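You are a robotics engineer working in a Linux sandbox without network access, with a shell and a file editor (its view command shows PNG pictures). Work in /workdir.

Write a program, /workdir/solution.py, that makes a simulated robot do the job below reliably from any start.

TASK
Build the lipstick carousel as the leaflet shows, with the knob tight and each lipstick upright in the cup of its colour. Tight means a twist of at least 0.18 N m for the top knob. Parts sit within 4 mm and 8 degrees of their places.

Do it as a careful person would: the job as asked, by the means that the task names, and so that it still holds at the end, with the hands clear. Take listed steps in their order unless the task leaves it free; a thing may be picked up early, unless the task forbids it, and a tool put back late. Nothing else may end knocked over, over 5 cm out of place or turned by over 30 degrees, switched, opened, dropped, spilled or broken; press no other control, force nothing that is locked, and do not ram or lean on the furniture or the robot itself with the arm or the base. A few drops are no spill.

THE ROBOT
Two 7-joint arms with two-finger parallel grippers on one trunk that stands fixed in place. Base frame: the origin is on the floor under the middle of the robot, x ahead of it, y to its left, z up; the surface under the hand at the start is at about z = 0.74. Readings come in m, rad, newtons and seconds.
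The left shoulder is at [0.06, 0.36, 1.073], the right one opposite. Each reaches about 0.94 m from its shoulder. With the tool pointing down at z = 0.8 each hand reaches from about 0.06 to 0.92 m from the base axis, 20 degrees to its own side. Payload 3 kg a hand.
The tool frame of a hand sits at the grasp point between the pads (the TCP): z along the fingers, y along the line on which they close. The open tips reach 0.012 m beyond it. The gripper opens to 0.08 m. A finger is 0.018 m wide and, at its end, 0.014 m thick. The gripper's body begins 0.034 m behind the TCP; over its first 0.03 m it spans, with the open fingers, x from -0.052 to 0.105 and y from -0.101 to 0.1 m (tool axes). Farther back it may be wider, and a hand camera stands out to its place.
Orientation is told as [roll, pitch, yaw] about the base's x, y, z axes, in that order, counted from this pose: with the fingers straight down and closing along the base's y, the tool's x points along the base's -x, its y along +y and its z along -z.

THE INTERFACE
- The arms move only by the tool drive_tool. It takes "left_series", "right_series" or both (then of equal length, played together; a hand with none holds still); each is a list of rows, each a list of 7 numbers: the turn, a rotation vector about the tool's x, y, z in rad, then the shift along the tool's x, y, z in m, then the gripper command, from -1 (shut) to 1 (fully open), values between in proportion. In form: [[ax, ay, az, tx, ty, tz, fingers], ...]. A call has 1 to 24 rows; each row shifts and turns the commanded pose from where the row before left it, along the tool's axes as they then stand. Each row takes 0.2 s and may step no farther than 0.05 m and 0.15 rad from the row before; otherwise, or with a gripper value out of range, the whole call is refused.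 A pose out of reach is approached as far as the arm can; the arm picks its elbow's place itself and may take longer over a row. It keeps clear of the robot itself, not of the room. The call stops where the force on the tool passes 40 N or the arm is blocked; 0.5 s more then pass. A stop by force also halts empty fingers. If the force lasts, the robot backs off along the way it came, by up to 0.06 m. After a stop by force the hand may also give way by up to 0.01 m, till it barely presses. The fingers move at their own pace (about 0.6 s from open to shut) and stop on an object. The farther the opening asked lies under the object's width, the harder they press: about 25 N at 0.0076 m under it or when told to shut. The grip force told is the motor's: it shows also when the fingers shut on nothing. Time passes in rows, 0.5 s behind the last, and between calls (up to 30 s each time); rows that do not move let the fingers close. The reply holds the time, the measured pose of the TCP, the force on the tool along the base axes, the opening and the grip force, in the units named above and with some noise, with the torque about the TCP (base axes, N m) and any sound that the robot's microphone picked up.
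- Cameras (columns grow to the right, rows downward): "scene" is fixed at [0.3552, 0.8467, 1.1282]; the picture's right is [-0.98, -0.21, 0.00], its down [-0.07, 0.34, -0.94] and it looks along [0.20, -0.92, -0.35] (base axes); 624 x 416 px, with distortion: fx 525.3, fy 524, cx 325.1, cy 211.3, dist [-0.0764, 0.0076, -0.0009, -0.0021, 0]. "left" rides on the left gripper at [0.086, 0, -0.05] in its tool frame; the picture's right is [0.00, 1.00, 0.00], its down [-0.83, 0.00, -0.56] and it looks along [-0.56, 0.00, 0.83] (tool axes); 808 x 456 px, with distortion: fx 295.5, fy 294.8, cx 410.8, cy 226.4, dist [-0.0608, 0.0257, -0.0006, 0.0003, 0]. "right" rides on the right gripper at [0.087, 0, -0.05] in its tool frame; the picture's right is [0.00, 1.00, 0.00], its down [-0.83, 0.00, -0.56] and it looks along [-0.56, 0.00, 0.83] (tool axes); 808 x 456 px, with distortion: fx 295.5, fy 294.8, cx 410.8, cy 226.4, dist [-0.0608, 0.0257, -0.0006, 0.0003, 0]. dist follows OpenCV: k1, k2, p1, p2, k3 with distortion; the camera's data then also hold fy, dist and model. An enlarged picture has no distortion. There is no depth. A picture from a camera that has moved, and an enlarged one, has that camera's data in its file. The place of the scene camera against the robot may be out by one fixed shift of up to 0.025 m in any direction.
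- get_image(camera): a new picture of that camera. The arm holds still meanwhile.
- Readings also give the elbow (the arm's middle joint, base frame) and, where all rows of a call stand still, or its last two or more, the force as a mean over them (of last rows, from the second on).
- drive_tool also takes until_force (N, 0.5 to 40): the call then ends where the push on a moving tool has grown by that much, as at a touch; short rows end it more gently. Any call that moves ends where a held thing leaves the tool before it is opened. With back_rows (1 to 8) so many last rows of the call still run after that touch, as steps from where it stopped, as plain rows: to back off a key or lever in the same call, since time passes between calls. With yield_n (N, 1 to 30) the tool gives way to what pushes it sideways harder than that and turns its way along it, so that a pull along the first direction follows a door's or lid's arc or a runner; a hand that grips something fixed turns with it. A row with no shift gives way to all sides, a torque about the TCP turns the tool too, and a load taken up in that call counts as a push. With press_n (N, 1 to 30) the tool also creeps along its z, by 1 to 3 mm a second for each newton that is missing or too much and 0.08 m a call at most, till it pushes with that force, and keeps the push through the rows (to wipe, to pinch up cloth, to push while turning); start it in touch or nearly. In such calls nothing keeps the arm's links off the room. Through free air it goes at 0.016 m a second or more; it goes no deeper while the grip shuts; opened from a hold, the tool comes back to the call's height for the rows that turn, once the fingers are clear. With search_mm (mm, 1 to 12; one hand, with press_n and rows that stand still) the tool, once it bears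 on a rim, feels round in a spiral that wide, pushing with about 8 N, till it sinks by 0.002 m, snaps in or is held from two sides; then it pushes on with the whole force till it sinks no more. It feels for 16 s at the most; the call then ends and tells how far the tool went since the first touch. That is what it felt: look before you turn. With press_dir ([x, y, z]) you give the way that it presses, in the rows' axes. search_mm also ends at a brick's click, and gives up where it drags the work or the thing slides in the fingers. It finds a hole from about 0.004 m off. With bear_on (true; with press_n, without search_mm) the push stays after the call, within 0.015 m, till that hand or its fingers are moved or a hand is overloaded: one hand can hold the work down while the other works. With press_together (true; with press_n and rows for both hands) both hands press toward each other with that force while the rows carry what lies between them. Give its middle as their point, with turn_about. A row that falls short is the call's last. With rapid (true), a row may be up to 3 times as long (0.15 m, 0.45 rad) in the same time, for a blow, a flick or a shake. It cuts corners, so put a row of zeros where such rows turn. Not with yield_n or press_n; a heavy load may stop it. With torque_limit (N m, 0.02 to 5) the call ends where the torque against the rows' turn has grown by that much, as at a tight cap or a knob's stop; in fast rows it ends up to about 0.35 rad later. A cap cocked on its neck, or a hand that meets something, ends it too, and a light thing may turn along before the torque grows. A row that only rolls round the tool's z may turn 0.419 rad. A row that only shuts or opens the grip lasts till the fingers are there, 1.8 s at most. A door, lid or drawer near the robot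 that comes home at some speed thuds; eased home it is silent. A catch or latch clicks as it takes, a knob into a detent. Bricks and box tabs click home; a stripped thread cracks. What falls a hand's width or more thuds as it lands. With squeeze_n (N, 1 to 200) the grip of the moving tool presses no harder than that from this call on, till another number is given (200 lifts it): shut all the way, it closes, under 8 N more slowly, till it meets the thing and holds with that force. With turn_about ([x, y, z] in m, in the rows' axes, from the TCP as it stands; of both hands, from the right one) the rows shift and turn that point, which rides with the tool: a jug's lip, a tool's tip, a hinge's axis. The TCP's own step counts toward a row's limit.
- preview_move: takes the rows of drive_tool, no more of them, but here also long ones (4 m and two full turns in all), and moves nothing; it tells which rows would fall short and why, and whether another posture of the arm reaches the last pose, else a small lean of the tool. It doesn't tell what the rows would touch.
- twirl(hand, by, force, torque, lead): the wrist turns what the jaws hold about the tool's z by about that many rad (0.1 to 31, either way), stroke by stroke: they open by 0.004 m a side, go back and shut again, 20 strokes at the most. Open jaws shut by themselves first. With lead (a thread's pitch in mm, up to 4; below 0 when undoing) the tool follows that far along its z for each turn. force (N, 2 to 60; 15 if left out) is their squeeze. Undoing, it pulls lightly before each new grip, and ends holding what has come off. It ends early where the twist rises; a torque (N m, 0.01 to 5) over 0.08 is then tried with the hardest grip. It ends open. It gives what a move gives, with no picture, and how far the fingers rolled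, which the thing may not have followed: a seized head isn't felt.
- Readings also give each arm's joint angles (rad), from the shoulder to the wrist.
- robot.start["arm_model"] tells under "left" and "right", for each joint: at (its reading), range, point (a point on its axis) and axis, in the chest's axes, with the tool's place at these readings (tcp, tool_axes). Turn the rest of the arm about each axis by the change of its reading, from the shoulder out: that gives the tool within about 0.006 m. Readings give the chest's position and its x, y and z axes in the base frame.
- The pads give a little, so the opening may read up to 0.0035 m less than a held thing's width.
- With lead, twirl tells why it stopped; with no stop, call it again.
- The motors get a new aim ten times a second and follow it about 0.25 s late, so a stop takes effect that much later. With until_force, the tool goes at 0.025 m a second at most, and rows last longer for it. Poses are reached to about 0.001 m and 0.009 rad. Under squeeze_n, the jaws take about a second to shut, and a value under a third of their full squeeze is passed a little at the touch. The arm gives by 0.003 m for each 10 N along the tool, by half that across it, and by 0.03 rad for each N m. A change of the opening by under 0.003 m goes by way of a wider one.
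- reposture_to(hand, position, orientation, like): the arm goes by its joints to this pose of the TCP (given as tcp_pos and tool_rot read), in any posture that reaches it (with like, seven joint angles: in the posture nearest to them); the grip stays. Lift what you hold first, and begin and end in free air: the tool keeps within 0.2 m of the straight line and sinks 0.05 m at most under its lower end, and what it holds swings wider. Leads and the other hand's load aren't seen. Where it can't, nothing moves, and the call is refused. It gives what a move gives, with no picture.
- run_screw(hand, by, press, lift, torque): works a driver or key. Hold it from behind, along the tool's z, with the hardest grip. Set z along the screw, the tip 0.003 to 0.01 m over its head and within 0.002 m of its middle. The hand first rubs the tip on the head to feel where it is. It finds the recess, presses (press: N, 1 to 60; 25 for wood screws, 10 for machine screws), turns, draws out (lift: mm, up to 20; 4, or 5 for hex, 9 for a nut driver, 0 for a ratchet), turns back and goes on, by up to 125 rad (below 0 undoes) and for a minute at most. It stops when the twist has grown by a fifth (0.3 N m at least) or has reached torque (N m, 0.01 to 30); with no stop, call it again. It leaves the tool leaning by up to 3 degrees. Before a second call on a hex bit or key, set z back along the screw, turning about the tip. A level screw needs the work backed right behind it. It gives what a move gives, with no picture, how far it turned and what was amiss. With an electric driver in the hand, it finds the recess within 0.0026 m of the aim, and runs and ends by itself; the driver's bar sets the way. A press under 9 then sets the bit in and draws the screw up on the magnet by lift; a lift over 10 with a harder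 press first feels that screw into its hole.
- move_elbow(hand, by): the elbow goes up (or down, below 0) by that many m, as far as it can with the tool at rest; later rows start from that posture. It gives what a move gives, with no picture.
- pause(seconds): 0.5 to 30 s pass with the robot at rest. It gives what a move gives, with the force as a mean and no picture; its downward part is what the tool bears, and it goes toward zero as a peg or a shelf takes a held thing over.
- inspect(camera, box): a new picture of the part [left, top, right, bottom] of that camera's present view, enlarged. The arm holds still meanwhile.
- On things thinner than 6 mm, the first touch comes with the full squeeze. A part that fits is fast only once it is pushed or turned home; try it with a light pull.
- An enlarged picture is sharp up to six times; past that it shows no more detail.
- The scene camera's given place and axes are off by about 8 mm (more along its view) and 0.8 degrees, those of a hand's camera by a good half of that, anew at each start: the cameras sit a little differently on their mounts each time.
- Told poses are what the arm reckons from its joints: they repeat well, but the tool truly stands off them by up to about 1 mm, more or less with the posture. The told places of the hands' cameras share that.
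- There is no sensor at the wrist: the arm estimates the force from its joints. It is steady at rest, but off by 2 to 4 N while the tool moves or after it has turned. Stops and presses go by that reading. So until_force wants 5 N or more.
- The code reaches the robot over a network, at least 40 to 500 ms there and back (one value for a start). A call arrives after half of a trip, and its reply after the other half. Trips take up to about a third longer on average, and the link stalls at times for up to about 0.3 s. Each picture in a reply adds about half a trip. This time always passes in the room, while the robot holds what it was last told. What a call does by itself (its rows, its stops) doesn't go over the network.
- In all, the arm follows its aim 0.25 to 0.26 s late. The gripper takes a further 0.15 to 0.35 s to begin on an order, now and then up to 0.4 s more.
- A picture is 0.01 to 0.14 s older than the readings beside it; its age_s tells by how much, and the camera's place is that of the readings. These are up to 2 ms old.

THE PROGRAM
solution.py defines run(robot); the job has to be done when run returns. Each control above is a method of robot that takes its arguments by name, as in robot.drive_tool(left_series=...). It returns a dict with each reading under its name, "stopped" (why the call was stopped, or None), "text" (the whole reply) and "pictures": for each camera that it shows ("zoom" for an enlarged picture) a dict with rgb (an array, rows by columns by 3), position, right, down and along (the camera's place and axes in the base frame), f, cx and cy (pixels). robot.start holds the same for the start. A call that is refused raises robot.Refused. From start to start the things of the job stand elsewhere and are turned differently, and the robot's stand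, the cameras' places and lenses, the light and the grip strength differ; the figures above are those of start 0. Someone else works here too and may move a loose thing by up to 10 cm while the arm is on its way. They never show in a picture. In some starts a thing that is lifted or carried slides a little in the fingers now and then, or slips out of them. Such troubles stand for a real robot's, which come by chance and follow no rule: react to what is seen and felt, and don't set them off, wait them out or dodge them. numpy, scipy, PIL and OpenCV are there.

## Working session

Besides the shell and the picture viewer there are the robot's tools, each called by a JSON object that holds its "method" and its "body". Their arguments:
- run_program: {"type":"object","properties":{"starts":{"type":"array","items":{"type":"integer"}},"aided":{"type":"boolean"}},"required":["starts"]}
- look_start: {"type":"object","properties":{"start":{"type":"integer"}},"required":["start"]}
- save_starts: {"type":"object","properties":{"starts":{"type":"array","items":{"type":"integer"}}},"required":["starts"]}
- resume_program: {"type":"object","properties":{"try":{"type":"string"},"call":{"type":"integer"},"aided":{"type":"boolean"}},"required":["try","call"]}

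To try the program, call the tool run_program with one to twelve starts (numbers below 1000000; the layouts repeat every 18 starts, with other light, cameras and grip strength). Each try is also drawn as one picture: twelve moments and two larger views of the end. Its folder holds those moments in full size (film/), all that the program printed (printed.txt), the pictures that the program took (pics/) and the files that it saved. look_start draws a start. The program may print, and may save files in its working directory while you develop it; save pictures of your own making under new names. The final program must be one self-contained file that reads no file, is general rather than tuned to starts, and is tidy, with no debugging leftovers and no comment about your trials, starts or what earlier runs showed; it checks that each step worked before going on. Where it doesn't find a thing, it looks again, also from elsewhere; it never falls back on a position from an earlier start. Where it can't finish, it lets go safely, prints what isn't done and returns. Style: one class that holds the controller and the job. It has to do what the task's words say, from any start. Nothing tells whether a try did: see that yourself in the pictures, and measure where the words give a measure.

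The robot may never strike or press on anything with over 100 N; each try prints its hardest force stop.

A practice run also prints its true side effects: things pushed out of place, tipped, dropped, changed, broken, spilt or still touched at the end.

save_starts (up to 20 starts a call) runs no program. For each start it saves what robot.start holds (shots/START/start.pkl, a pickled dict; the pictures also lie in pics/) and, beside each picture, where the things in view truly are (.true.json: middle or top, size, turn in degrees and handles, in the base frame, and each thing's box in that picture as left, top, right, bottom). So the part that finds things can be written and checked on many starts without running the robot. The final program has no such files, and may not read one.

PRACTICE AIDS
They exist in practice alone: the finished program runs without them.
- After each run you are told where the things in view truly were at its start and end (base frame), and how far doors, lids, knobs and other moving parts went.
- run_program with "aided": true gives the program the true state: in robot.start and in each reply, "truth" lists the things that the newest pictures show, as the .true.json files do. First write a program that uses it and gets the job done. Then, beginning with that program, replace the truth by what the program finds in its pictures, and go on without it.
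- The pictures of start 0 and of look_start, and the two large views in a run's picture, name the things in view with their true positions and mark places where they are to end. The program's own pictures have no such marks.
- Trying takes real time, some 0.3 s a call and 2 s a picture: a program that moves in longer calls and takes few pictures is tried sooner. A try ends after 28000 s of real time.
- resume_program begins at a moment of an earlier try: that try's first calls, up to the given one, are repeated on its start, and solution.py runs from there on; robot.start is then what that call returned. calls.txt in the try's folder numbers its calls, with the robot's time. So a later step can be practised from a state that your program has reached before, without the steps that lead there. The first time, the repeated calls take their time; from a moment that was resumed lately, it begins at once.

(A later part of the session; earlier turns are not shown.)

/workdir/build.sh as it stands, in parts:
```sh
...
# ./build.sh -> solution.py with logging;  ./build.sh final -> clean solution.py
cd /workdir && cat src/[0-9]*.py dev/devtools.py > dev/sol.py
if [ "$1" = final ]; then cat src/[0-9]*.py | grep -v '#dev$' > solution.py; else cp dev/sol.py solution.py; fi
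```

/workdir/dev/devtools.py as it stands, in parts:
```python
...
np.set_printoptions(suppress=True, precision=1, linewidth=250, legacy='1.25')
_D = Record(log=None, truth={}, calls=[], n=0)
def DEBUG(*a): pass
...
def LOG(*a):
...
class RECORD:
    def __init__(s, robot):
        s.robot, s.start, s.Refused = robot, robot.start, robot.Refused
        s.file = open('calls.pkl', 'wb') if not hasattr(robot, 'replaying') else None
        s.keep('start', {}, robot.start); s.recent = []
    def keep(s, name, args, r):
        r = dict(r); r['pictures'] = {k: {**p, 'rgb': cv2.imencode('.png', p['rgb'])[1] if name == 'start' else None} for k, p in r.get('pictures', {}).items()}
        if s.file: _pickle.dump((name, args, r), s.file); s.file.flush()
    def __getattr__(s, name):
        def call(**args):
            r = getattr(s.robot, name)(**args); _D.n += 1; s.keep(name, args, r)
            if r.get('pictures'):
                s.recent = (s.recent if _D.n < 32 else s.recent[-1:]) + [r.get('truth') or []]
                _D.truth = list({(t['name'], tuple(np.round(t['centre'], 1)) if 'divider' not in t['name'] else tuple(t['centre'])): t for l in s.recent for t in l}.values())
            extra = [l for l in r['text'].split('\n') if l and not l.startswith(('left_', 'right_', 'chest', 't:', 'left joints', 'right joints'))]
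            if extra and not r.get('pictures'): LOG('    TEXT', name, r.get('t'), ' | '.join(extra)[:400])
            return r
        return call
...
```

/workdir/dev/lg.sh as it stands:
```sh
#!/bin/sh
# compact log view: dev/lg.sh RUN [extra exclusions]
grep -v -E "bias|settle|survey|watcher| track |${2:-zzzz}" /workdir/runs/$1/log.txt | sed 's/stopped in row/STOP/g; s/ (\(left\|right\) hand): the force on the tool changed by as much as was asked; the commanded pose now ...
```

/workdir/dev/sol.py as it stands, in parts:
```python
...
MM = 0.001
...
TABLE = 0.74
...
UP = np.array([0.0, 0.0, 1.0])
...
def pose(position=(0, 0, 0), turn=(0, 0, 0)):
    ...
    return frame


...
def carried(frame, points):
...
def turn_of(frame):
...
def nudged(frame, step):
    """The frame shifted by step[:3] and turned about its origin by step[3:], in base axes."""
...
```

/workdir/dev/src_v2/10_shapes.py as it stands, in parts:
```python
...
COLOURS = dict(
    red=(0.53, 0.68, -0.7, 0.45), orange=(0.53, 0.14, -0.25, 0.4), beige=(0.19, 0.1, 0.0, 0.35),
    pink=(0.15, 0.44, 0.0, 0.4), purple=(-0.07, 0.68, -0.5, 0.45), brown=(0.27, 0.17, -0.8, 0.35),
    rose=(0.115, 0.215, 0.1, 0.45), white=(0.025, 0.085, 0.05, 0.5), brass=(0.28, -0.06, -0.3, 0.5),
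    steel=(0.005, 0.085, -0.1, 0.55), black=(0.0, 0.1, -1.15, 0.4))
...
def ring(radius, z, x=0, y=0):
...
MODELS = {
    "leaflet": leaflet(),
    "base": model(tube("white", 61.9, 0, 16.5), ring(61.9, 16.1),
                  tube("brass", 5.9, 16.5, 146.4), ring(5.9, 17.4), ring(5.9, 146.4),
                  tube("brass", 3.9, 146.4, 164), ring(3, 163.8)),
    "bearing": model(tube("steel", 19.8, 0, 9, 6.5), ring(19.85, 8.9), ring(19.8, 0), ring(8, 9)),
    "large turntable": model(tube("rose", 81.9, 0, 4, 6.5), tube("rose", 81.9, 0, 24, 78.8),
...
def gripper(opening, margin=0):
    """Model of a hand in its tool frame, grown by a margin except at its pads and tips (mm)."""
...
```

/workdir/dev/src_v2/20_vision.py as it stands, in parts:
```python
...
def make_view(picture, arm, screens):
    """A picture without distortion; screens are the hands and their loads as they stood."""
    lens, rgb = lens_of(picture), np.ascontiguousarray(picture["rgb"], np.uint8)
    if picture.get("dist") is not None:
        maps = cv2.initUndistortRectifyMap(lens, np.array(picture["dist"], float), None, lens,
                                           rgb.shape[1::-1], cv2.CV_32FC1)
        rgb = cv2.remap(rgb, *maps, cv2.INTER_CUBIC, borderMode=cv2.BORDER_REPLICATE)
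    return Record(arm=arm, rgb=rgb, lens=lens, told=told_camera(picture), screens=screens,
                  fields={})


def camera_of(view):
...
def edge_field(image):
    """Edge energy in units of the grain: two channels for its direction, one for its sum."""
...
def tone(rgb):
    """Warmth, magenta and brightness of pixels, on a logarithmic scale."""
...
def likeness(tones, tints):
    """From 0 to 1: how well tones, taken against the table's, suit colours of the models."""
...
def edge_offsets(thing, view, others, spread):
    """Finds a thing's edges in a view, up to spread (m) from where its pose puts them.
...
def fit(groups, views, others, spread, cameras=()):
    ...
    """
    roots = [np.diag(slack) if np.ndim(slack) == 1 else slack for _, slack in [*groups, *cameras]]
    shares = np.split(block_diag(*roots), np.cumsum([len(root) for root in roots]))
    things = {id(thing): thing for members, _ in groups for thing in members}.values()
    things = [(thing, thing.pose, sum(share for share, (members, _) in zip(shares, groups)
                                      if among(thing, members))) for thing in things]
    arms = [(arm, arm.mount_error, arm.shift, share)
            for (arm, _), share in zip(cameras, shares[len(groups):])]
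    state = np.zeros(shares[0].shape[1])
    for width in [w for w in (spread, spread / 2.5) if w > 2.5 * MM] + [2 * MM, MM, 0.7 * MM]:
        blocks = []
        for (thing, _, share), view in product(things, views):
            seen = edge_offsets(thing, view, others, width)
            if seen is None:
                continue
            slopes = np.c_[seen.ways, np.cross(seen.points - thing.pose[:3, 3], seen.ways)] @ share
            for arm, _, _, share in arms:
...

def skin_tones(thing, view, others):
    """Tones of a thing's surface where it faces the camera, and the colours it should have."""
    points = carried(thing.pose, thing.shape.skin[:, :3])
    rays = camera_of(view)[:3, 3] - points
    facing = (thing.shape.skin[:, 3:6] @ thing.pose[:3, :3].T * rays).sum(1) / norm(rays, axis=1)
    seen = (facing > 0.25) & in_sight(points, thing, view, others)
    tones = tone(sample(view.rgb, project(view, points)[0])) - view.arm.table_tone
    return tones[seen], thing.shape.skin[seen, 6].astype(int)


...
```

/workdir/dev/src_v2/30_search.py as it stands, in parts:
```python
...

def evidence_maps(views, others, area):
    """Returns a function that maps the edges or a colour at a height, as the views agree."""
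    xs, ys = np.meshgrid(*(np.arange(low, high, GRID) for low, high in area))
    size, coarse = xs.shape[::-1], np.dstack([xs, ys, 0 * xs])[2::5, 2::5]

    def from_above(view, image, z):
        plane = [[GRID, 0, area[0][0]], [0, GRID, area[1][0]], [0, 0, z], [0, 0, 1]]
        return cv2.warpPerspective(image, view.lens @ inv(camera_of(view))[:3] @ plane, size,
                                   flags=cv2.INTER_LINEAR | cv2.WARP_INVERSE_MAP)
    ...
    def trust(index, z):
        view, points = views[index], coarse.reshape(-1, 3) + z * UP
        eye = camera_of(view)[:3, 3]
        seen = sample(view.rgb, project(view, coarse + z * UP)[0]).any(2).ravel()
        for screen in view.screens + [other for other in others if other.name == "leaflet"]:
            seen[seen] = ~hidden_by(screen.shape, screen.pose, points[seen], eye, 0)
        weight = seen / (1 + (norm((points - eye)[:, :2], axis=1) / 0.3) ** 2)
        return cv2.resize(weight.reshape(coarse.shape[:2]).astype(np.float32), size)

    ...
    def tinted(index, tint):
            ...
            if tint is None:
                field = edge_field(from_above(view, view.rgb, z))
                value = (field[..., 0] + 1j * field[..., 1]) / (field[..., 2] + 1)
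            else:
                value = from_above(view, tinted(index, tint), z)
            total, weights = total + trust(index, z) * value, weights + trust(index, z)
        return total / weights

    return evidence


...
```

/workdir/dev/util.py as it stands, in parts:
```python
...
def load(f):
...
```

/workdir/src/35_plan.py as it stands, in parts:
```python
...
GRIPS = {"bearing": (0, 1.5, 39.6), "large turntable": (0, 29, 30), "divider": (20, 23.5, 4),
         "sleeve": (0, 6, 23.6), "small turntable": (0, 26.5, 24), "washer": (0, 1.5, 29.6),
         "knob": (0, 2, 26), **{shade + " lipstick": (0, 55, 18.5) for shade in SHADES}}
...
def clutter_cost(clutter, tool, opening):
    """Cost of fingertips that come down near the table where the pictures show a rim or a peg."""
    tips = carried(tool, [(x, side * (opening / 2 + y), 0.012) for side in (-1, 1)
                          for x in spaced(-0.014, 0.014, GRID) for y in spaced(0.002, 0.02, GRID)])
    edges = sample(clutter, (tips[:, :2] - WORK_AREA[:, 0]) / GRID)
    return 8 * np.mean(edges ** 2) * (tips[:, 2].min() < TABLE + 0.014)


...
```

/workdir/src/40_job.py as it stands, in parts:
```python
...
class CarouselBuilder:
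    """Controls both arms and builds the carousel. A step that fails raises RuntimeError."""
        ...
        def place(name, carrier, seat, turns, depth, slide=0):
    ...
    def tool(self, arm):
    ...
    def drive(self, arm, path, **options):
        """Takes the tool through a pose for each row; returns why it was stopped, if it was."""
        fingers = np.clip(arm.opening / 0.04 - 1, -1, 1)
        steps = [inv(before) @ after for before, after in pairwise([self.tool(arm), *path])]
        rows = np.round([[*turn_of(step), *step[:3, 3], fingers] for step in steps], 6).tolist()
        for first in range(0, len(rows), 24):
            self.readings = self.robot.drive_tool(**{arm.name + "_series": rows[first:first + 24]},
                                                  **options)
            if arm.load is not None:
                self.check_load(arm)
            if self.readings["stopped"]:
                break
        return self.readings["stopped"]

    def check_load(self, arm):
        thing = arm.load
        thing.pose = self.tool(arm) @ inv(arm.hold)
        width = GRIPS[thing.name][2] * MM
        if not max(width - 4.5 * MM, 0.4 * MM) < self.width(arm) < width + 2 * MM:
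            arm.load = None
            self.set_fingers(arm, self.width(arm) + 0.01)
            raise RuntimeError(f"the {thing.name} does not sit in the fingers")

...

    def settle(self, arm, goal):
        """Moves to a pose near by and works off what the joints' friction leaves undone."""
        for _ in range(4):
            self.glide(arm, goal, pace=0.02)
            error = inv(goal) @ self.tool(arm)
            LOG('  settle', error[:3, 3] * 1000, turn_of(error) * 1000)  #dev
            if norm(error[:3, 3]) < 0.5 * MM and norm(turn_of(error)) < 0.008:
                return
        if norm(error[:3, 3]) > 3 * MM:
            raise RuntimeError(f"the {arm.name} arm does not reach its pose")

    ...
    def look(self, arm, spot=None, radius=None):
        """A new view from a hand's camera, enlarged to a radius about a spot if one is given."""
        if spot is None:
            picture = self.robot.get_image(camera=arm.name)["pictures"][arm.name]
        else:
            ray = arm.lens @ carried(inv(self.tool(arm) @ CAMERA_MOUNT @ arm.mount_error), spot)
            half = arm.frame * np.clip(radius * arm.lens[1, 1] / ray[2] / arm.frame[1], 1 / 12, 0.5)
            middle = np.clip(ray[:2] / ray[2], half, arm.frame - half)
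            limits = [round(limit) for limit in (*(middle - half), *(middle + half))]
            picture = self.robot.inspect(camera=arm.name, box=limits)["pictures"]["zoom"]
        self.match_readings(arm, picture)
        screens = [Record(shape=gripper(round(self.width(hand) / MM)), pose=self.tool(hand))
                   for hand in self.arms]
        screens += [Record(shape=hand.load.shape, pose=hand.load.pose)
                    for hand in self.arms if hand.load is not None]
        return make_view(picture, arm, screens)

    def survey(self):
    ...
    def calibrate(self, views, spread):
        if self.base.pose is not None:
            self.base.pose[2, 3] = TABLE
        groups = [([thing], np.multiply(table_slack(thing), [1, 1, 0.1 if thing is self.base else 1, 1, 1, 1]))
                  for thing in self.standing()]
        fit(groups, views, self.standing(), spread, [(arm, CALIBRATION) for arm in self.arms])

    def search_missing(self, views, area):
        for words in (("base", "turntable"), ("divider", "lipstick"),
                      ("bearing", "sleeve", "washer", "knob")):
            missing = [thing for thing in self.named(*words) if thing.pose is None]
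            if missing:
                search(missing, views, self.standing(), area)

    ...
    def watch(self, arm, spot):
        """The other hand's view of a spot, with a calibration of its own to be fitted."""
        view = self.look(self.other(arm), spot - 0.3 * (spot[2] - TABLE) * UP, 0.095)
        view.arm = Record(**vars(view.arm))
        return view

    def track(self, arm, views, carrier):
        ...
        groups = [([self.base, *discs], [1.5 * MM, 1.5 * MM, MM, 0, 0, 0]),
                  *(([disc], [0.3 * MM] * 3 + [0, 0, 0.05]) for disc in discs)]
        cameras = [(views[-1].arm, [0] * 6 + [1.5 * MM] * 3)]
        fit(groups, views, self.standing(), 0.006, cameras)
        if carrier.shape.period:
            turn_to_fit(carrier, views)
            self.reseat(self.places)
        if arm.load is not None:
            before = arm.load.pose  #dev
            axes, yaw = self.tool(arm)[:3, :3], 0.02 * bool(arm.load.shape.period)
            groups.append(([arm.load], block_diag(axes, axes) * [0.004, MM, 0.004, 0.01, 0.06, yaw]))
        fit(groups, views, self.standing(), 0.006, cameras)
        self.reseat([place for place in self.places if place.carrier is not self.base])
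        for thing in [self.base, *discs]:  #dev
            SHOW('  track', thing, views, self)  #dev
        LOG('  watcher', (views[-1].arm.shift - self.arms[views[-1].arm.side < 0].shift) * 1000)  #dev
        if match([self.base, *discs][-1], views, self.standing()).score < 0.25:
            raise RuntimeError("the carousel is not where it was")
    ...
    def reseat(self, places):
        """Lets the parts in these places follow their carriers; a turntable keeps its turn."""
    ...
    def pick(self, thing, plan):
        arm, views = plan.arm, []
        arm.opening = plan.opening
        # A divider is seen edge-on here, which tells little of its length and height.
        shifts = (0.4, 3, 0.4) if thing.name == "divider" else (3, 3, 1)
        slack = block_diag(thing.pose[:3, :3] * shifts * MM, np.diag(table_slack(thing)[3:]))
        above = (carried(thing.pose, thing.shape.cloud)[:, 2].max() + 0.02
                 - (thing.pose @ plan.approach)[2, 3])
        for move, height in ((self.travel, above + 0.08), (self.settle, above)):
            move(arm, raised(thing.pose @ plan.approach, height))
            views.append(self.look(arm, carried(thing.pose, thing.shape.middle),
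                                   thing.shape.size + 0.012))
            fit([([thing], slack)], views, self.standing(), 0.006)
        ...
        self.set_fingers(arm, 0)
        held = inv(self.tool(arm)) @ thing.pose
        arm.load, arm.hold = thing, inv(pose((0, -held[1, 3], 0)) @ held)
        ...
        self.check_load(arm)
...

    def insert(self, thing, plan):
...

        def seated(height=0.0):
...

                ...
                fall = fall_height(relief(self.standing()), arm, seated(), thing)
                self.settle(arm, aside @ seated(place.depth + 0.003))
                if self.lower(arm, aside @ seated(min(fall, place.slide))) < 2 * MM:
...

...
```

View /workdir/runs/018_start2/film.png

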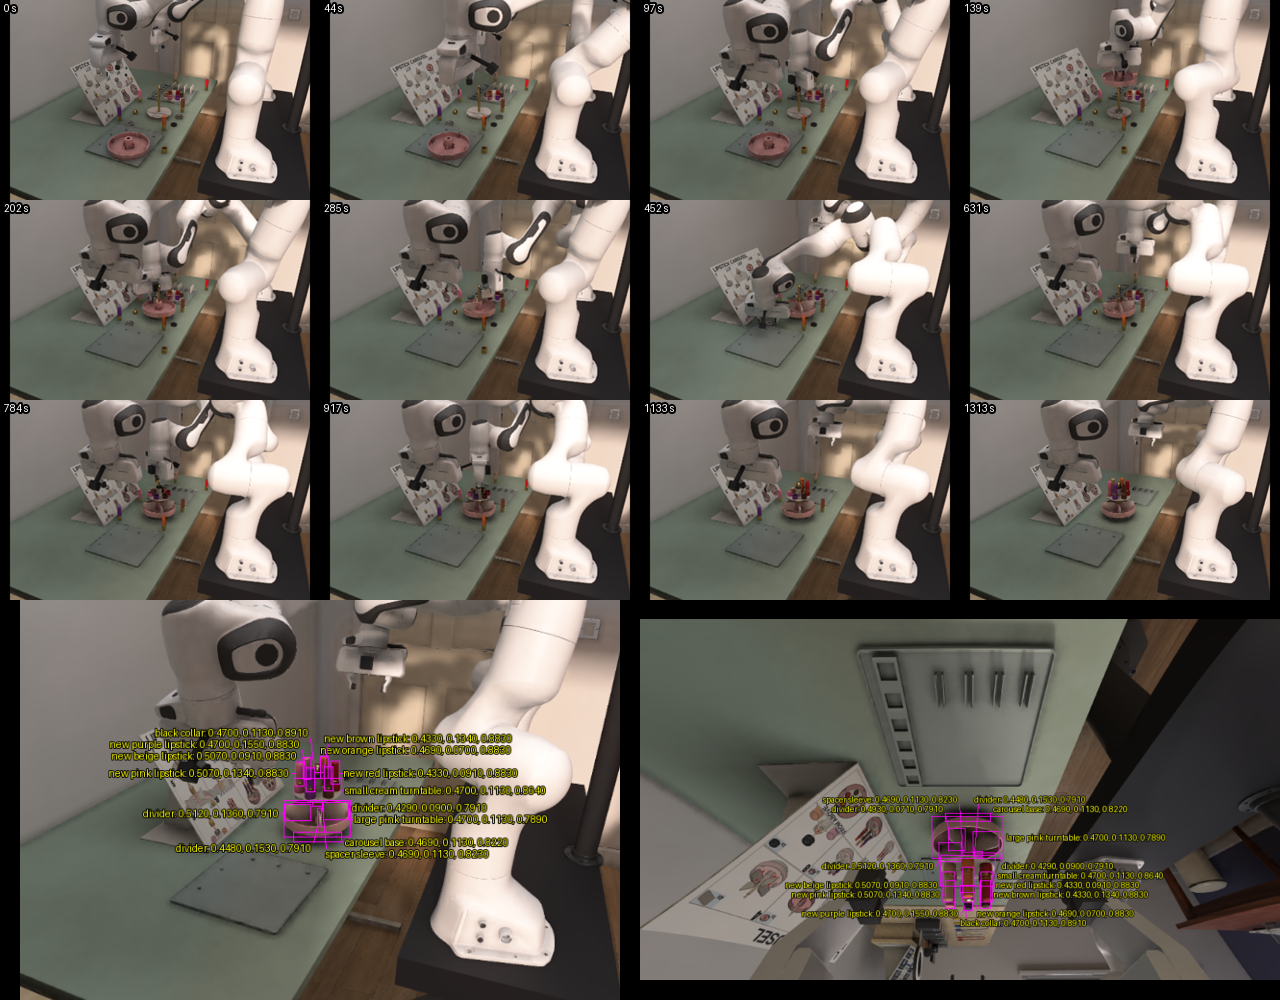

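```bash
cd /workdir && ls -la runs/018_start1 runs/018_start10; tail -n2 runs/018_start1{,0,2,3}/log.txt runs/018_start7/log.txt; dmesg 2>/dev/null | tail -5; ls runs/018_start2/pics | grep png | tr '\n' ' ' | cut -c1-1500; cat dev/mont.py; dev/lg.sh 018_start3 " pick | error | held |seat| lower .*None" | cut -c1-150
```

```text
runs/018_start1:
total 92
drwxr-xr-x  4 agent agent  4096 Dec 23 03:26 .
drwxr-xr-x 50 agent agent  4096 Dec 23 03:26 ..
drwxr-xr-x  2 agent agent  4096 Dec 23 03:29 .link
-rw-r--r--  1 agent agent   650 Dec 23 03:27 log.txt
drwxr-xr-x  2 agent agent  4096 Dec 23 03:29 pics
-rw-r--r--  1 agent agent     0 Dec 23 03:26 printed.txt
-rw-r--r--  1 agent agent 69935 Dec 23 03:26 solution.py

runs/018_start10:
total 92
drwxr-xr-x  4 agent agent  4096 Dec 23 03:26 .
drwxr-xr-x 50 agent agent  4096 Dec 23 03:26 ..
drwxr-xr-x  2 agent agent  4096 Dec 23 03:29 .link
-rw-r--r--  1 agent agent   670 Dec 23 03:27 log.txt
drwxr-xr-x  2 agent agent  4096 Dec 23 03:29 pics
-rw-r--r--  1 agent agent     0 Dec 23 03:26 printed.txt
-rw-r--r--  1 agent agent 69935 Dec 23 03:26 solution.py
==> runs/018_start1/log.txt <==
24 bias right [-0.7  0.1  0.1] [0.9 1.5 1.5]
26 bias right [ 0.2 -0.5 -0.2] [ 1.3 -0.8 -3.1]

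==> runs/018_start10/log.txt <==
24 bias right [ 0.1 -0.   0. ] [-0.9 -1.2  1.3]
26 bias right [ 0.4 -0.2  0. ] [-0.3  0.4 -0.8]

==> runs/018_start12/log.txt <==
24 bias right [-0.5  0.4  0.2] [-1.2 -0.5 -0.4]
26 bias right [ 0.5  0.2 -0.1] [ 1.1 -0.6 -0.6]

==> runs/018_start13/log.txt <==
24 bias right [-0.1 -0.2  0.1] [-1.2 -0.2 -0.2]
26 bias right [-0.   0.1 -0.2] [ 1.6 -0.2  1.2]

==> runs/018_start7/log.txt <==
24 bias right [-0.3 -0.2  0. ] [-0.4  1.   0.9]
26 bias right [0.4 0.3 0.1] [ 0.7 -0.9 -2.1]
000_left.png 000_right.png 000_scene.png 004_left.png 006_left.png 009_left.png 011_left.png 014_left.png 016_left.png 020_right.png 023_right.png 026_right.png 028_right.png 031_right.png 034_right.png 038_zoom.png 040_zoom.png 050_zoom.png 051_zoom.png 060_zoom.png 061_zoom.png 066_zoom.png 069_zoom.png 081_zoom.png 082_zoom.png 089_zoom.png 090_zoom.png 094_zoom.png 100_zoom.png 107_zoom.png 108_zoom.png 116_zoom.png 117_zoom.png 119_zoom.png 125_zoom.png 133_zoom.png 134_zoom.png 143_zoom.png 144_zoom.png 146_zoom.png 152_zoom.png 159_zoom.png 160_zoom.png 167_zoom.png 168_zoom.png 170_zoom.png 173_zoom.png 181_zoom.png 182_zoom.png 191_zoom.png 192_zoom.png 196_zoom.png 198_zoom.png 206_zoom.png 207_zoom.png 215_zoom.png 216_zoom.png 219_zoom.png 221_zoom.png 226_left.png 228_left.png 231_left.png 233_zoom.png 235_zoom.png 245_zoom.png 246_zoom.png 253_zoom.png 254_zoom.png 262_zoom.png 263_zoom.png 268_zoom.png 269_zoom.png 274_zoom.png 275_zoom.png 282_zoom.png 283_zoom.png 287_zoom.png 288_zoom.png 299_left.png 301_left.png 303_left.png 306_zoom.png 308_zoom.png 317_zoom.png 318_zoom.png 324_zoom.png 325_zoom.png 328_zoom.png 333_zoom.png 343_right.png 345_right.png 347_right.png 349_zoom.png 354_zoom.png 364_zoom.png 365_zoom.png 370_zoom.png 371_zoom.png 375_zoom.png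 378_zoom.png 384_zoom.png 385_zoom.png 390_zoom.png 391_zoom.png 395_zoom.png 400_zoom.png 409_zoom.png 410_zoom.png 417_zoom.png 418_zoom.png 421_zoom.png 422_zoom.png 432_zoom.png 443_zoom.png 452_zoo
import sys
from PIL import Image, ImageDraw
def mont(files,out,cols=2,rot=True,scale=1.0,label=True):
    ims=[Image.open(f) if isinstance(f,str) else Image.fromarray(f) for f in files]
    if rot: ims=[i.rotate(180) for i in ims]
    w=int(max(i.size[0] for i in ims)*scale);h=int(max(i.size[1] for i in ims)*scale)
    W=Image.new('RGB',(w*cols,h*((len(ims)+cols-1)//cols)))
    for k,i in enumerate(ims):
        i=i.convert('RGB').resize((int(i.size[0]*scale),int(i.size[1]*scale)),Image.LANCZOS)
        if label and isinstance(files[k],str): ImageDraw.Draw(i).text((3,3),files[k].split('/')[-1],fill=(255,255,0))
        W.paste(i,(w*(k%cols),h*(k//cols)))
    W.save(out)
if __name__=='__main__':
    mont(sys.argv[5:],sys.argv[1],int(sys.argv[2]),int(sys.argv[3]),float(sys.argv[4]))
26 arms (([ -1.2 -2.8 -11.4] [ 1.4 1.7 -3.3] [-0.3 0.6 1.2]) ([ 2.6 -1.3 -0.9] [12.8 -1.1 -7.4] [ 1. -0.9 -0.6]))
26 == bearing 54.5 left 3.9 0.0536 (0.3736 -0.3012) 0
42 in hand [ 0.7 0.6 -1.1] [-2.4 4.8 -0. ]
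42 load bearing [0.6413 0.0965 0.9224] 0.60/0.73/0.71 0.72/0.70/0.55 err [2.3 0.4 0.9] tilt 0
46 T 105.1 heard: thud
49 == large turntable 107.6 left 3.4 0.044 (0.4676 -0.4919) 0
60 in hand [0.9 0.1 0.1] [ 1. 1.2 -0.1]
60 load large turntable [0.6428 0.0961 0.9221] -44.9 0.78/0.92/0.68 0.66/0.76/0.35 err [1.9 0. 0.1] tilt 0 yaw 0.1
67 == divider 153.9 right 2 0.012 (0.5239 -0.6566) 0.1047
84 in hand [-1.2 0. -0.1] [ 7.3 -5.6 -5.2]
84 load divider [0.6052 0.0624 0.8299] 45.2 0.62/0.50/0.42 0.76/0.71/0.68 err [ 0.9 0.5 -0.1] tilt 1 yaw 0.2
91 swing None (-0.7 1.4 -1.8)
94 == divider 217.3 right 1.8 0.018 (0.4538 -0.5776) 0
106 in hand [-0.7 0.7 -0.5] [ 1.4 -2.5 1.8]
106 load divider [0.6022 0.0633 0.8330] 42.3 0.60/0.50/0.29 0.64/0.81/0.64 err [ 1. 0.2 -0. ] tilt 1 yaw 0.3
113 swing None (0.1 1.2 -1.2)
116 == divider 269 right 0.6 0.018 (0.4903 -0.5908) 0
133 in hand [-0. 1. -0.3] [ 3. -4.7 4.2]
133 load divider [0.6024 0.0646 0.8301] 39.4 0.67/0.50/0.42 0.61/0.74/0.64 err [1.3 0.6 0.1] tilt 0 yaw -0.6
140 swing None (0.1 1.5 -0.8)
143 == divider 330.1 right 0.6 0.018 (0.4174 -0.5655) 0
159 in hand [-0.4 0.6 -0.7] [ 2.7 -9.3 4.2]
159 load divider [0.6009 0.0668 0.8327] 37.9 0.68/0.50/0.42 0.67/0.80/0.64 err [1.7 0.6 0.7] tilt 1 yaw -0.1
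168 == sleeve 383.2 left 3.5 0.0376 (0.654 -0.5377) 0
185 in hand [ 1. 0.3 -0.5] [1.2 6. 0. ]
185 load sleeve [0.6403 0.0950 0.9231] 0.61/0.80/0.71 0.75/0.84/0.35 err [ 2.3 -0. 0.1] tilt 0
192 == bearing 437.5 left 3.8 0.0536 (0.4095 -0.2844) 0
206 in hand [ 0.8 1.3 -0.7] [-1.2 5.8 -0. ]
206 load bearing [0.6412 0.0971 0.9230] 0.57/0.73/0.72 0.71/0.70/0.55 err [2.3 0. 0.5] tilt 0
215 == small turntable 487.7 right 0.5 0.038 (0.549 -0.2651) 0
230 in hand [-0.1 1.2 0.2] [ 2.7 -0.6 -0.9]
230 load small turntable [0.6395 0.0958 0.9217] -142.0 0.62/0.77/0.53 0.78/0.75/0.42 err [ 0.5 -0.2 -0.3] tilt 0 yaw 0.0
236 == washer 535.4 left 0.8 0.0436 (0.6801 -1.058) 0.1047
251 in hand [-0.2 0.3 0.5] [0.2 3.8 0. ]
251 load washer [0.6401 0.0957 0.9238] 0.60/0.82/0.66 0.68/0.81/0.55
259 == knob 586.1 left 6.3 0.04 (0.6876 -2.72) 0.6981
275 in hand [ 4.2 -0. 2.4] [ 0.7 -18.4 0. ]
275 load knob [0.6383 0.0973 0.9236] 0.52/0.77/0.31 0.67/0.87/0.30
295 stroke -1.9 1.8 [0.6406 0.0945 0.9127] 0.0247 (-0.2 4.8 13.7) (0.169 0.468 0.283 1.873 -0.173 0.824 -2.452)
297 twist -0.02 675.6 ((carousel (0.638 0.095 0.822) 114))
305 stroke -1.9 1.8 [0.6408 0.0947 0.9123] 0.0258 (2.2 -0.1 13.4) (0.112 0.475 0.346 1.873 -0.215 0.824 -2.421)
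307 twist 0 701.1 ((carousel (0.638 0.095 0.822) 114))
313 stroke -1.9 1.8 [0.6406 0.0946 0.9117] 0.026 (0.9 1.6 15.1) (0.07 0.485 0.391 1.871 -0.25 0.827 -2.403)
315 twist 0.01 719.8 ((carousel (0.638 0.095 0.822) 114))
320 stroke -1.9 1.8 [0.6411 0.0947 0.9117] 0.0247 (2.7 0.2 14.7) (0.014 0.497 0.452 1.869 -0.286 0.834 -2.381)
322 twist 0.04 737 ((carousel (0.638 0.095 0.822) 114))
329 stroke -1.9 1.8 [0.6409 0.0949 0.9122] 0.0257 (3.1 0.9 14.1) (-0.023 0.503 0.494 1.873 -0.314 0.833 -2.356)
331 twist 0 758.6 ((carousel (0.638 0.095 0.822) 114))
339 stroke -1.9 1.8 [0.6407 0.0944 0.9124] 0.026 (1.3 4.8 13.7) (-0.049 0.515 0.524 1.861 -0.33 0.855 -2.353)
341 twist -0.08 782.4 ((carousel (0.638 0.095 0.822) 114))
347 stroke -1.9 1.8 [0.6412 0.0944 0.9119] 0.0247 (1.7 0.5 13.7) (-0.07 0.522 0.548 1.862 -0.351 0.853 -2.342)
349 twist 0.07 801.4 ((carousel (0.639 0.095 0.822) 114))
354 stroke -1.9 1.8 [0.6411 0.0944 0.9110] 0.0253 (3.4 1.4 15.3) (-0.084 0.524 0.562 1.871 -0.368 0.84 -2.337)
356 twist 0.02 818.5 ((carousel (0.638 0.095 0.822) 114))
363 stroke -1.9 1.8 [0.6409 0.0944 0.9119] 0.026 (1 1.7 12.4) (-0.087 0.525 0.567 1.862 -0.37 0.853 -2.325)
365 twist 0 840.6 ((carousel (0.638 0.095 0.822) 114))
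373 stroke -1.9 1.8 [0.6405 0.0945 0.9115] 0.0245 (2.3 0.2 13.1) (-0.099 0.529 0.579 1.866 -0.374 0.85 -2.32)
375 twist -0.03 863.2 ((carousel (0.638 0.095 0.822) 114))
382 T 880.7 STOP 7 torque
383 stroke -1.9 -0.4 [0.6420 0.0943 0.9104] 0.026 (-0.3 2.2 12.9) (0.234 0.463 0.211 1.878 -0.122 0.801 -0.307)
385 twist 0.36 885.9 ((carousel (0.64 0.094 0.822) 107))
388 == red lipstick 889.2 right 0.1 0.0325 (0.6804 0.01365) 0
404 in hand [-0.5 0.2 -0.1] [ 6.5 1.5 -0. ]
404 load red lipstick [0.6047 0.0706 0.8868] 0.61/0.81/0.59 0.79/0.68/0.44 err [0.5 0.5 0.8] tilt 1
410 == orange lipstick 935.6 right 0.5 0.0325 (0.4265 0.04164) 0
427 in hand [-0.2 0.2 -0.1] [2.5 4.1 0. ]
427 load orange lipstick [0.6417 0.0519 0.8852] 0.60/0.68/0.58 0.63/0.62/0.16 err [ 0.6 -0.9 1.2] tilt 1
433 == beige lipstick 982.3 right 0.5 0.0325 (0.5142 -0.01622) 0
447 in hand [-0.2 -0.4 0.2] [13. -6.7 0. ]
447 load beige lipstick [0.6795 0.0732 0.8856] 0.56/0.77/0.59 0.70/0.59/0.44 err [1.1 0.5 0.6] tilt 1
453 == pink lipstick 1025 right 0.5 0.0325 (0.5339 0.8033) 0
467 in hand [ 0.1 0.1 -0.5] [14.6 0.8 0. ]
467 load pink lipstick [0.6776 0.1182 0.8859] 0.66/0.76/0.64 0.68/0.74/0.44 err [ 0.1 -0.4 0.9] tilt 1
474 == purple lipstick 1068 right 0.5 0.0325 (0.6744 0.02122) 0
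486 in hand [-0.3 -0.1 0.1] [ 9.8 23.1 -0. ]
486 load purple lipstick [0.6374 0.1373 0.8825] 0.72/0.60/0.60 0.78/0.75/0.47 err [-0.2 -1. 1.5] tilt 0
489 in hand [0. 0. 0.2] [ 2. -10. -0.]
489 load purple lipstick [0.6391 0.1364 0.8857] 0.70/0.61/0.62 0.74/0.72/0.44 err [ 0.1 -1.1 0.7] tilt 2
498 == brown lipstick 1117 right 3.3 0.0325 (0.6883 0.2007) 0
515 in hand [-0.5 0.2 0.2] [11.2 -4.4 0. ]
515 load brown lipstick [0.6023 0.1137 0.8864] 0.64/0.65/0.57 0.71/0.56/0.44 err [ 0.9 -0.1 0.4] tilt 1
```

View /workdir/my/a.png

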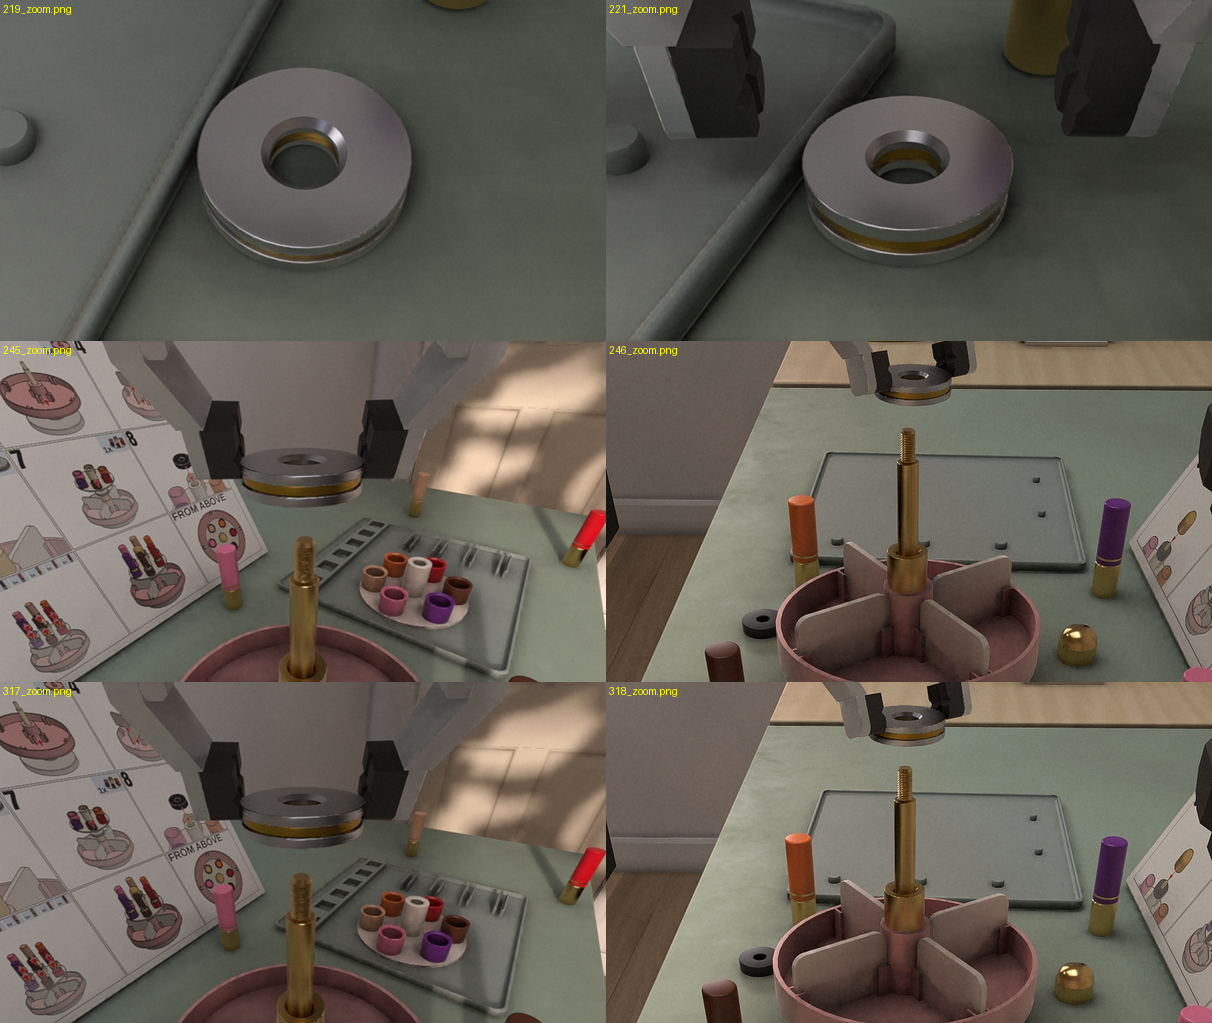

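```bash
cd /workdir && cat > dev/ed.py <<'EOF'
class Edit:
    def __init__(s,p): s.p='/workdir/'+p; s.s=open(s.p).read()
    def __enter__(s): return s
    def __exit__(s,t,*a):
        if t is None: open(s.p,'w').write(s.s)
    def sub(s,a,b,n=1):
        assert s.s.count(a)>=1 and (n==0 or s.s.count(a)==n),(s.s.count(a),a)
        s.s=s.s.replace(a,b)
    def between(s,a,b,new):
        i=s.s.index(a); j=s.s.index(b,i) if b else len(s.s); s.s=s.s[:i]+new+s.s[j:]
EOF
cd dev && python - <<'EOF'
from ed import *
with Edit('src/30_search.py') as e:
    e.between("        return cv2.resize(weight.reshape","    return evidence",'''        return weight.reshape(coarse.shape[:2]).astype(np.float32)

    @cache
    def evidence(z, tint):
        total, weights = 0, 0.1
        for index, view in enumerate(views):
            if tint is None:
                field = edge_field(from_above(view, view.rgb, z))
                value = (field[..., 0] + 1j * field[..., 1]) / (field[..., 2] + 1)
            else:
                value = from_above(view, tinted(view, tint), z) / np.float32(255)
            weight = cv2.resize(trust(index, z), size)
            total, weights = total + weight * value, weights + weight
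        return total / weights if tint is None else np.float16(total / weights)

''')
    e.sub('''def evidence_maps(''','''def tinted(view, tint):
    """A picture of how well each pixel suits a colour of the models, from 0 to 255."""
    if not view.tints:
        tones = tone(cv2.resize(view.rgb, None, fx=0.5, fy=0.5)) - view.arm.table_tone
        view.tints = [np.uint8(255 * likeness(tones, k)) for k in range(len(COLOURS))]
    return cv2.resize(view.tints[tint], view.rgb.shape[1::-1])


def evidence_maps(''')
with Edit('src/20_vision.py') as e:
    e.sub("fields={})","fields={}, tints=[])")
    e.between("    state = np.zeros(shares[0].shape[1])","def skin_tones",'''
    def assume(state):
        for thing, start, share in things:
            thing.pose = nudged(start, share @ state)
        for arm, mount_error, shift, share in arms:
            change = share @ state
            arm.mount_error = mount_error @ pose(change[:3], change[3:6])
            arm.shift = shift + change[6:]

    def equations(width):
        yield shares[0][:0], [], [], []
        for (thing, _, share), view in product(things, views):
            seen = edge_offsets(thing, view, others, width)
            if seen is None:
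                continue
            slopes = np.c_[seen.ways, np.cross(seen.points - thing.pose[:3, 3], seen.ways)] @ share
            for arm, _, _, share in arms:
                if arm is view.arm:
                    axes, eye = camera_of(view)[:3, :3], camera_of(view)[:3, 3]
                    levers = np.cross(seen.points - eye, seen.ways)
                    slopes -= np.c_[seen.ways @ axes, levers @ axes, seen.ways] @ share
            yield slopes, seen.offset, seen.noise, seen.weight / np.sqrt(len(seen.points))

    def descend(widths):
        state = np.zeros(shares[0].shape[1])
        for width in widths:
            assume(state)
            slopes, offset, noise, weight = map(np.concatenate, zip(*equations(width)))
            step = np.zeros(len(state))
            for tolerance in (width, width / 2, width / 4, 0):
                misfit = (offset - slopes @ step) / np.maximum(1.5 * noise, tolerance)
                support = weight / (1 + misfit ** 2)
                weighted = slopes.T * support / noise ** 2
                step = np.linalg.solve(weighted @ slopes + np.eye(len(state)),
                                       weighted @ offset - state)
            state += step
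        return Record(state=state, support=support.sum())

    fine = [2 * MM, MM, 0.7 * MM]
    coarse = [width for width in (spread, spread / 2.5) if width > 2.5 * MM]
    assume(max(descend(fine), descend(coarse + fine), key=lambda end: end.support).state)


''')
with Edit('src/10_shapes.py') as e:
    e.sub('''ring(19.85, 8.9), ring(19.8, 0), ring(8, 9)),''','''ring(19.85, 8.9), ring(8, 9),
                     *(ring(19.8, z) for z in (0, 2.8, 6.2))),''')
with Edit('src/40_job.py') as e:
    e.sub("spot - 0.3 * (spot[2] - TABLE) * UP","spot - 0.22 * (spot[2] - TABLE) * UP")
    e.sub('''    def settle(self, arm, goal):''','''    def settle(self, arm, goal, tolerance=1.2 * MM):''')
    e.sub("if norm(error[:3, 3]) < 0.5 * MM and norm(turn_of(error)) < 0.008:","if norm(error[:2, 3]) < tolerance and norm(turn_of(error)) < 15 * tolerance:")
    e.sub("self.settle(arm, aside @ seated(place.depth + 0.003))","self.settle(arm, aside @ seated(place.depth + 0.003), 0.5 * MM)")
    e.sub('''            before = arm.load.pose  #dev
''','''            self.centre_load(arm)
            before = arm.load.pose  #dev
''')
    e.between("        held = inv(self.tool(arm)) @ thing.pose","        self.check_load(arm)\n        self.glide",'''        LOG('  held', (inv(self.tool(arm)) @ thing.pose)[:3, 3] * 1000, self.width(arm), self.readings[arm.name + '_grip_force'], self.readings[arm.name + '_force'])  #dev
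        arm.load = thing
        self.centre_load(arm)
''')
    e.sub('''    def check_load(self, arm):''','''    def centre_load(self, arm):
        """Shut fingers have their load midway between them."""
        held = inv(self.tool(arm)) @ arm.load.pose
        held[1, 3] -= carried(held, GRIPS[arm.load.name][1] * MM * UP)[1]
        arm.hold, arm.load.pose = inv(held), self.tool(arm) @ held

    def check_load(self, arm):''')
    e.sub('''        self.base.pose[2, 3] = TABLE
        self.reseat(self.places)
''','''        SNAP('track', self, arm, views, carrier)  #dev
        self.base.pose[2, 3] = TABLE
        self.reseat(self.places)
''')
    e.sub('''    def search_missing(self, views, area):
''','''    def search_missing(self, views, area):
        SNAP('search_missing', self, views, area)  #dev
''')
    e.sub('''        return make_view(picture, arm, screens)
''','''        return TAG(make_view(picture, arm, screens), picture)  #dev
        return make_view(picture, arm, screens)
''')
with Edit('src/35_plan.py') as e:
    e.sub("return 8 * np.mean(edges ** 2)","return 14 * np.mean(edges ** 2)")
with Edit('dev/devtools.py') as e:
    e.between("        s.file = open('calls.pkl'","    def __getattr__","        s.recent = []\n")
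    e.sub("; s.keep(name, args, r)","")
    e.sub("            if r.get('pictures'):\n","            if r.get('pictures'):\n                _D.pic += 1\n")
    e.sub("calls=[], n=0)","calls=[], n=0, pic=-1, snaps=None)")
    e.s+='''def TAG(view, picture):
    view.source = _D.pic, {k: v for k, v in picture.items() if k != 'rgb'}
    return view
class _Snap(_pickle.Pickler):
    def persistent_id(s, o):
        if isinstance(o, RECORD): return ('robot',)
        if isinstance(o, np.ndarray) and o.size > 50000: return ('big',)
        if isinstance(o, Record) and hasattr(o, 'cloud'):
            for n, m in MODELS.items():
                if m is o: return ('model', n)
            return ('gripper', round(2000 * (abs(o.boxes[0, 1]) - o.boxes[0, 4])))
def SNAP(name, *args):
    if _D.pic < 0: return
    if _D.snaps is None: _D.snaps = open('snaps.pkl', 'wb')
    _Snap(_D.snaps).dump((_D.n, name, _D.truth, args)); _D.snaps.flush()
'''
with Edit('dev/util.py') as e:
    e.s+='''class _Un(pickle.Unpickler):
    def find_class(s,m,n): return getattr(sol,n) if n=='CarouselBuilder' else super().find_class(m,n)
    def persistent_load(s,k): return MODELS[k[1]] if k[0]=='model' else gripper(k[1]) if k[0]=='gripper' else None
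def snaps(run,name=None,calls=None):
    "yields (call, name, job, args) with the views' pictures restored"
    pics=[p for p in sorted(glob.glob(f'runs/{run}/pics/*.png'),key=lambda p:int(p.split('/')[-1].split('_')[0])) if '/000_' not in p]
    f=open(f'runs/{run}/snaps.pkl','rb')
    while f.peek(1):
        n,nm,truth,args=_Un(f).load()
        if name not in(None,nm) or calls and n not in calls: continue
        for a in args:
            for v in a if isinstance(a,list) else []:
                if hasattr(v,'source'):
                    w=make_view({**v.source[1],'rgb':cv2.imread(pics[v.source[0]])[...,::-1]},v.arm,v.screens); vars(v).update(vars(w)); v.file=pics[v.source[0]]
        job=CarouselBuilder.__new__(CarouselBuilder); vars(job).update(args[0])
        sol._D.truth=truth; sol._D.n=n; sol._D.log=sys.stdout
        yield n,nm,job,args[1:]
'''
with Edit('dev/devtools.py') as e:
    e.sub("def SNAP(name, *args):","def SNAP(name, job, *args):")
    e.sub("_D.truth, args))","_D.truth, (vars(job), *args)))")
EOF
cd .. && ./build.sh && python dev/mem.py && python dev/fake.py 10 9 | tail -3
```

```text
import 97 97 0.5s
load 129 126 0.8s
['base', 'large turntable'] 327 259 15.1s
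['leaflet'] 327 265 18.1s
['base', 'large turntable'] 327 248 31.4s
['divider', 'red lipstick'] 327 267 40.2s
['bearing', 'sleeve'] 327 267 45.0s
end 344 265 48.7s
The carousel is built.
--- layout 9 t=560 pics=118 cpu=33
```

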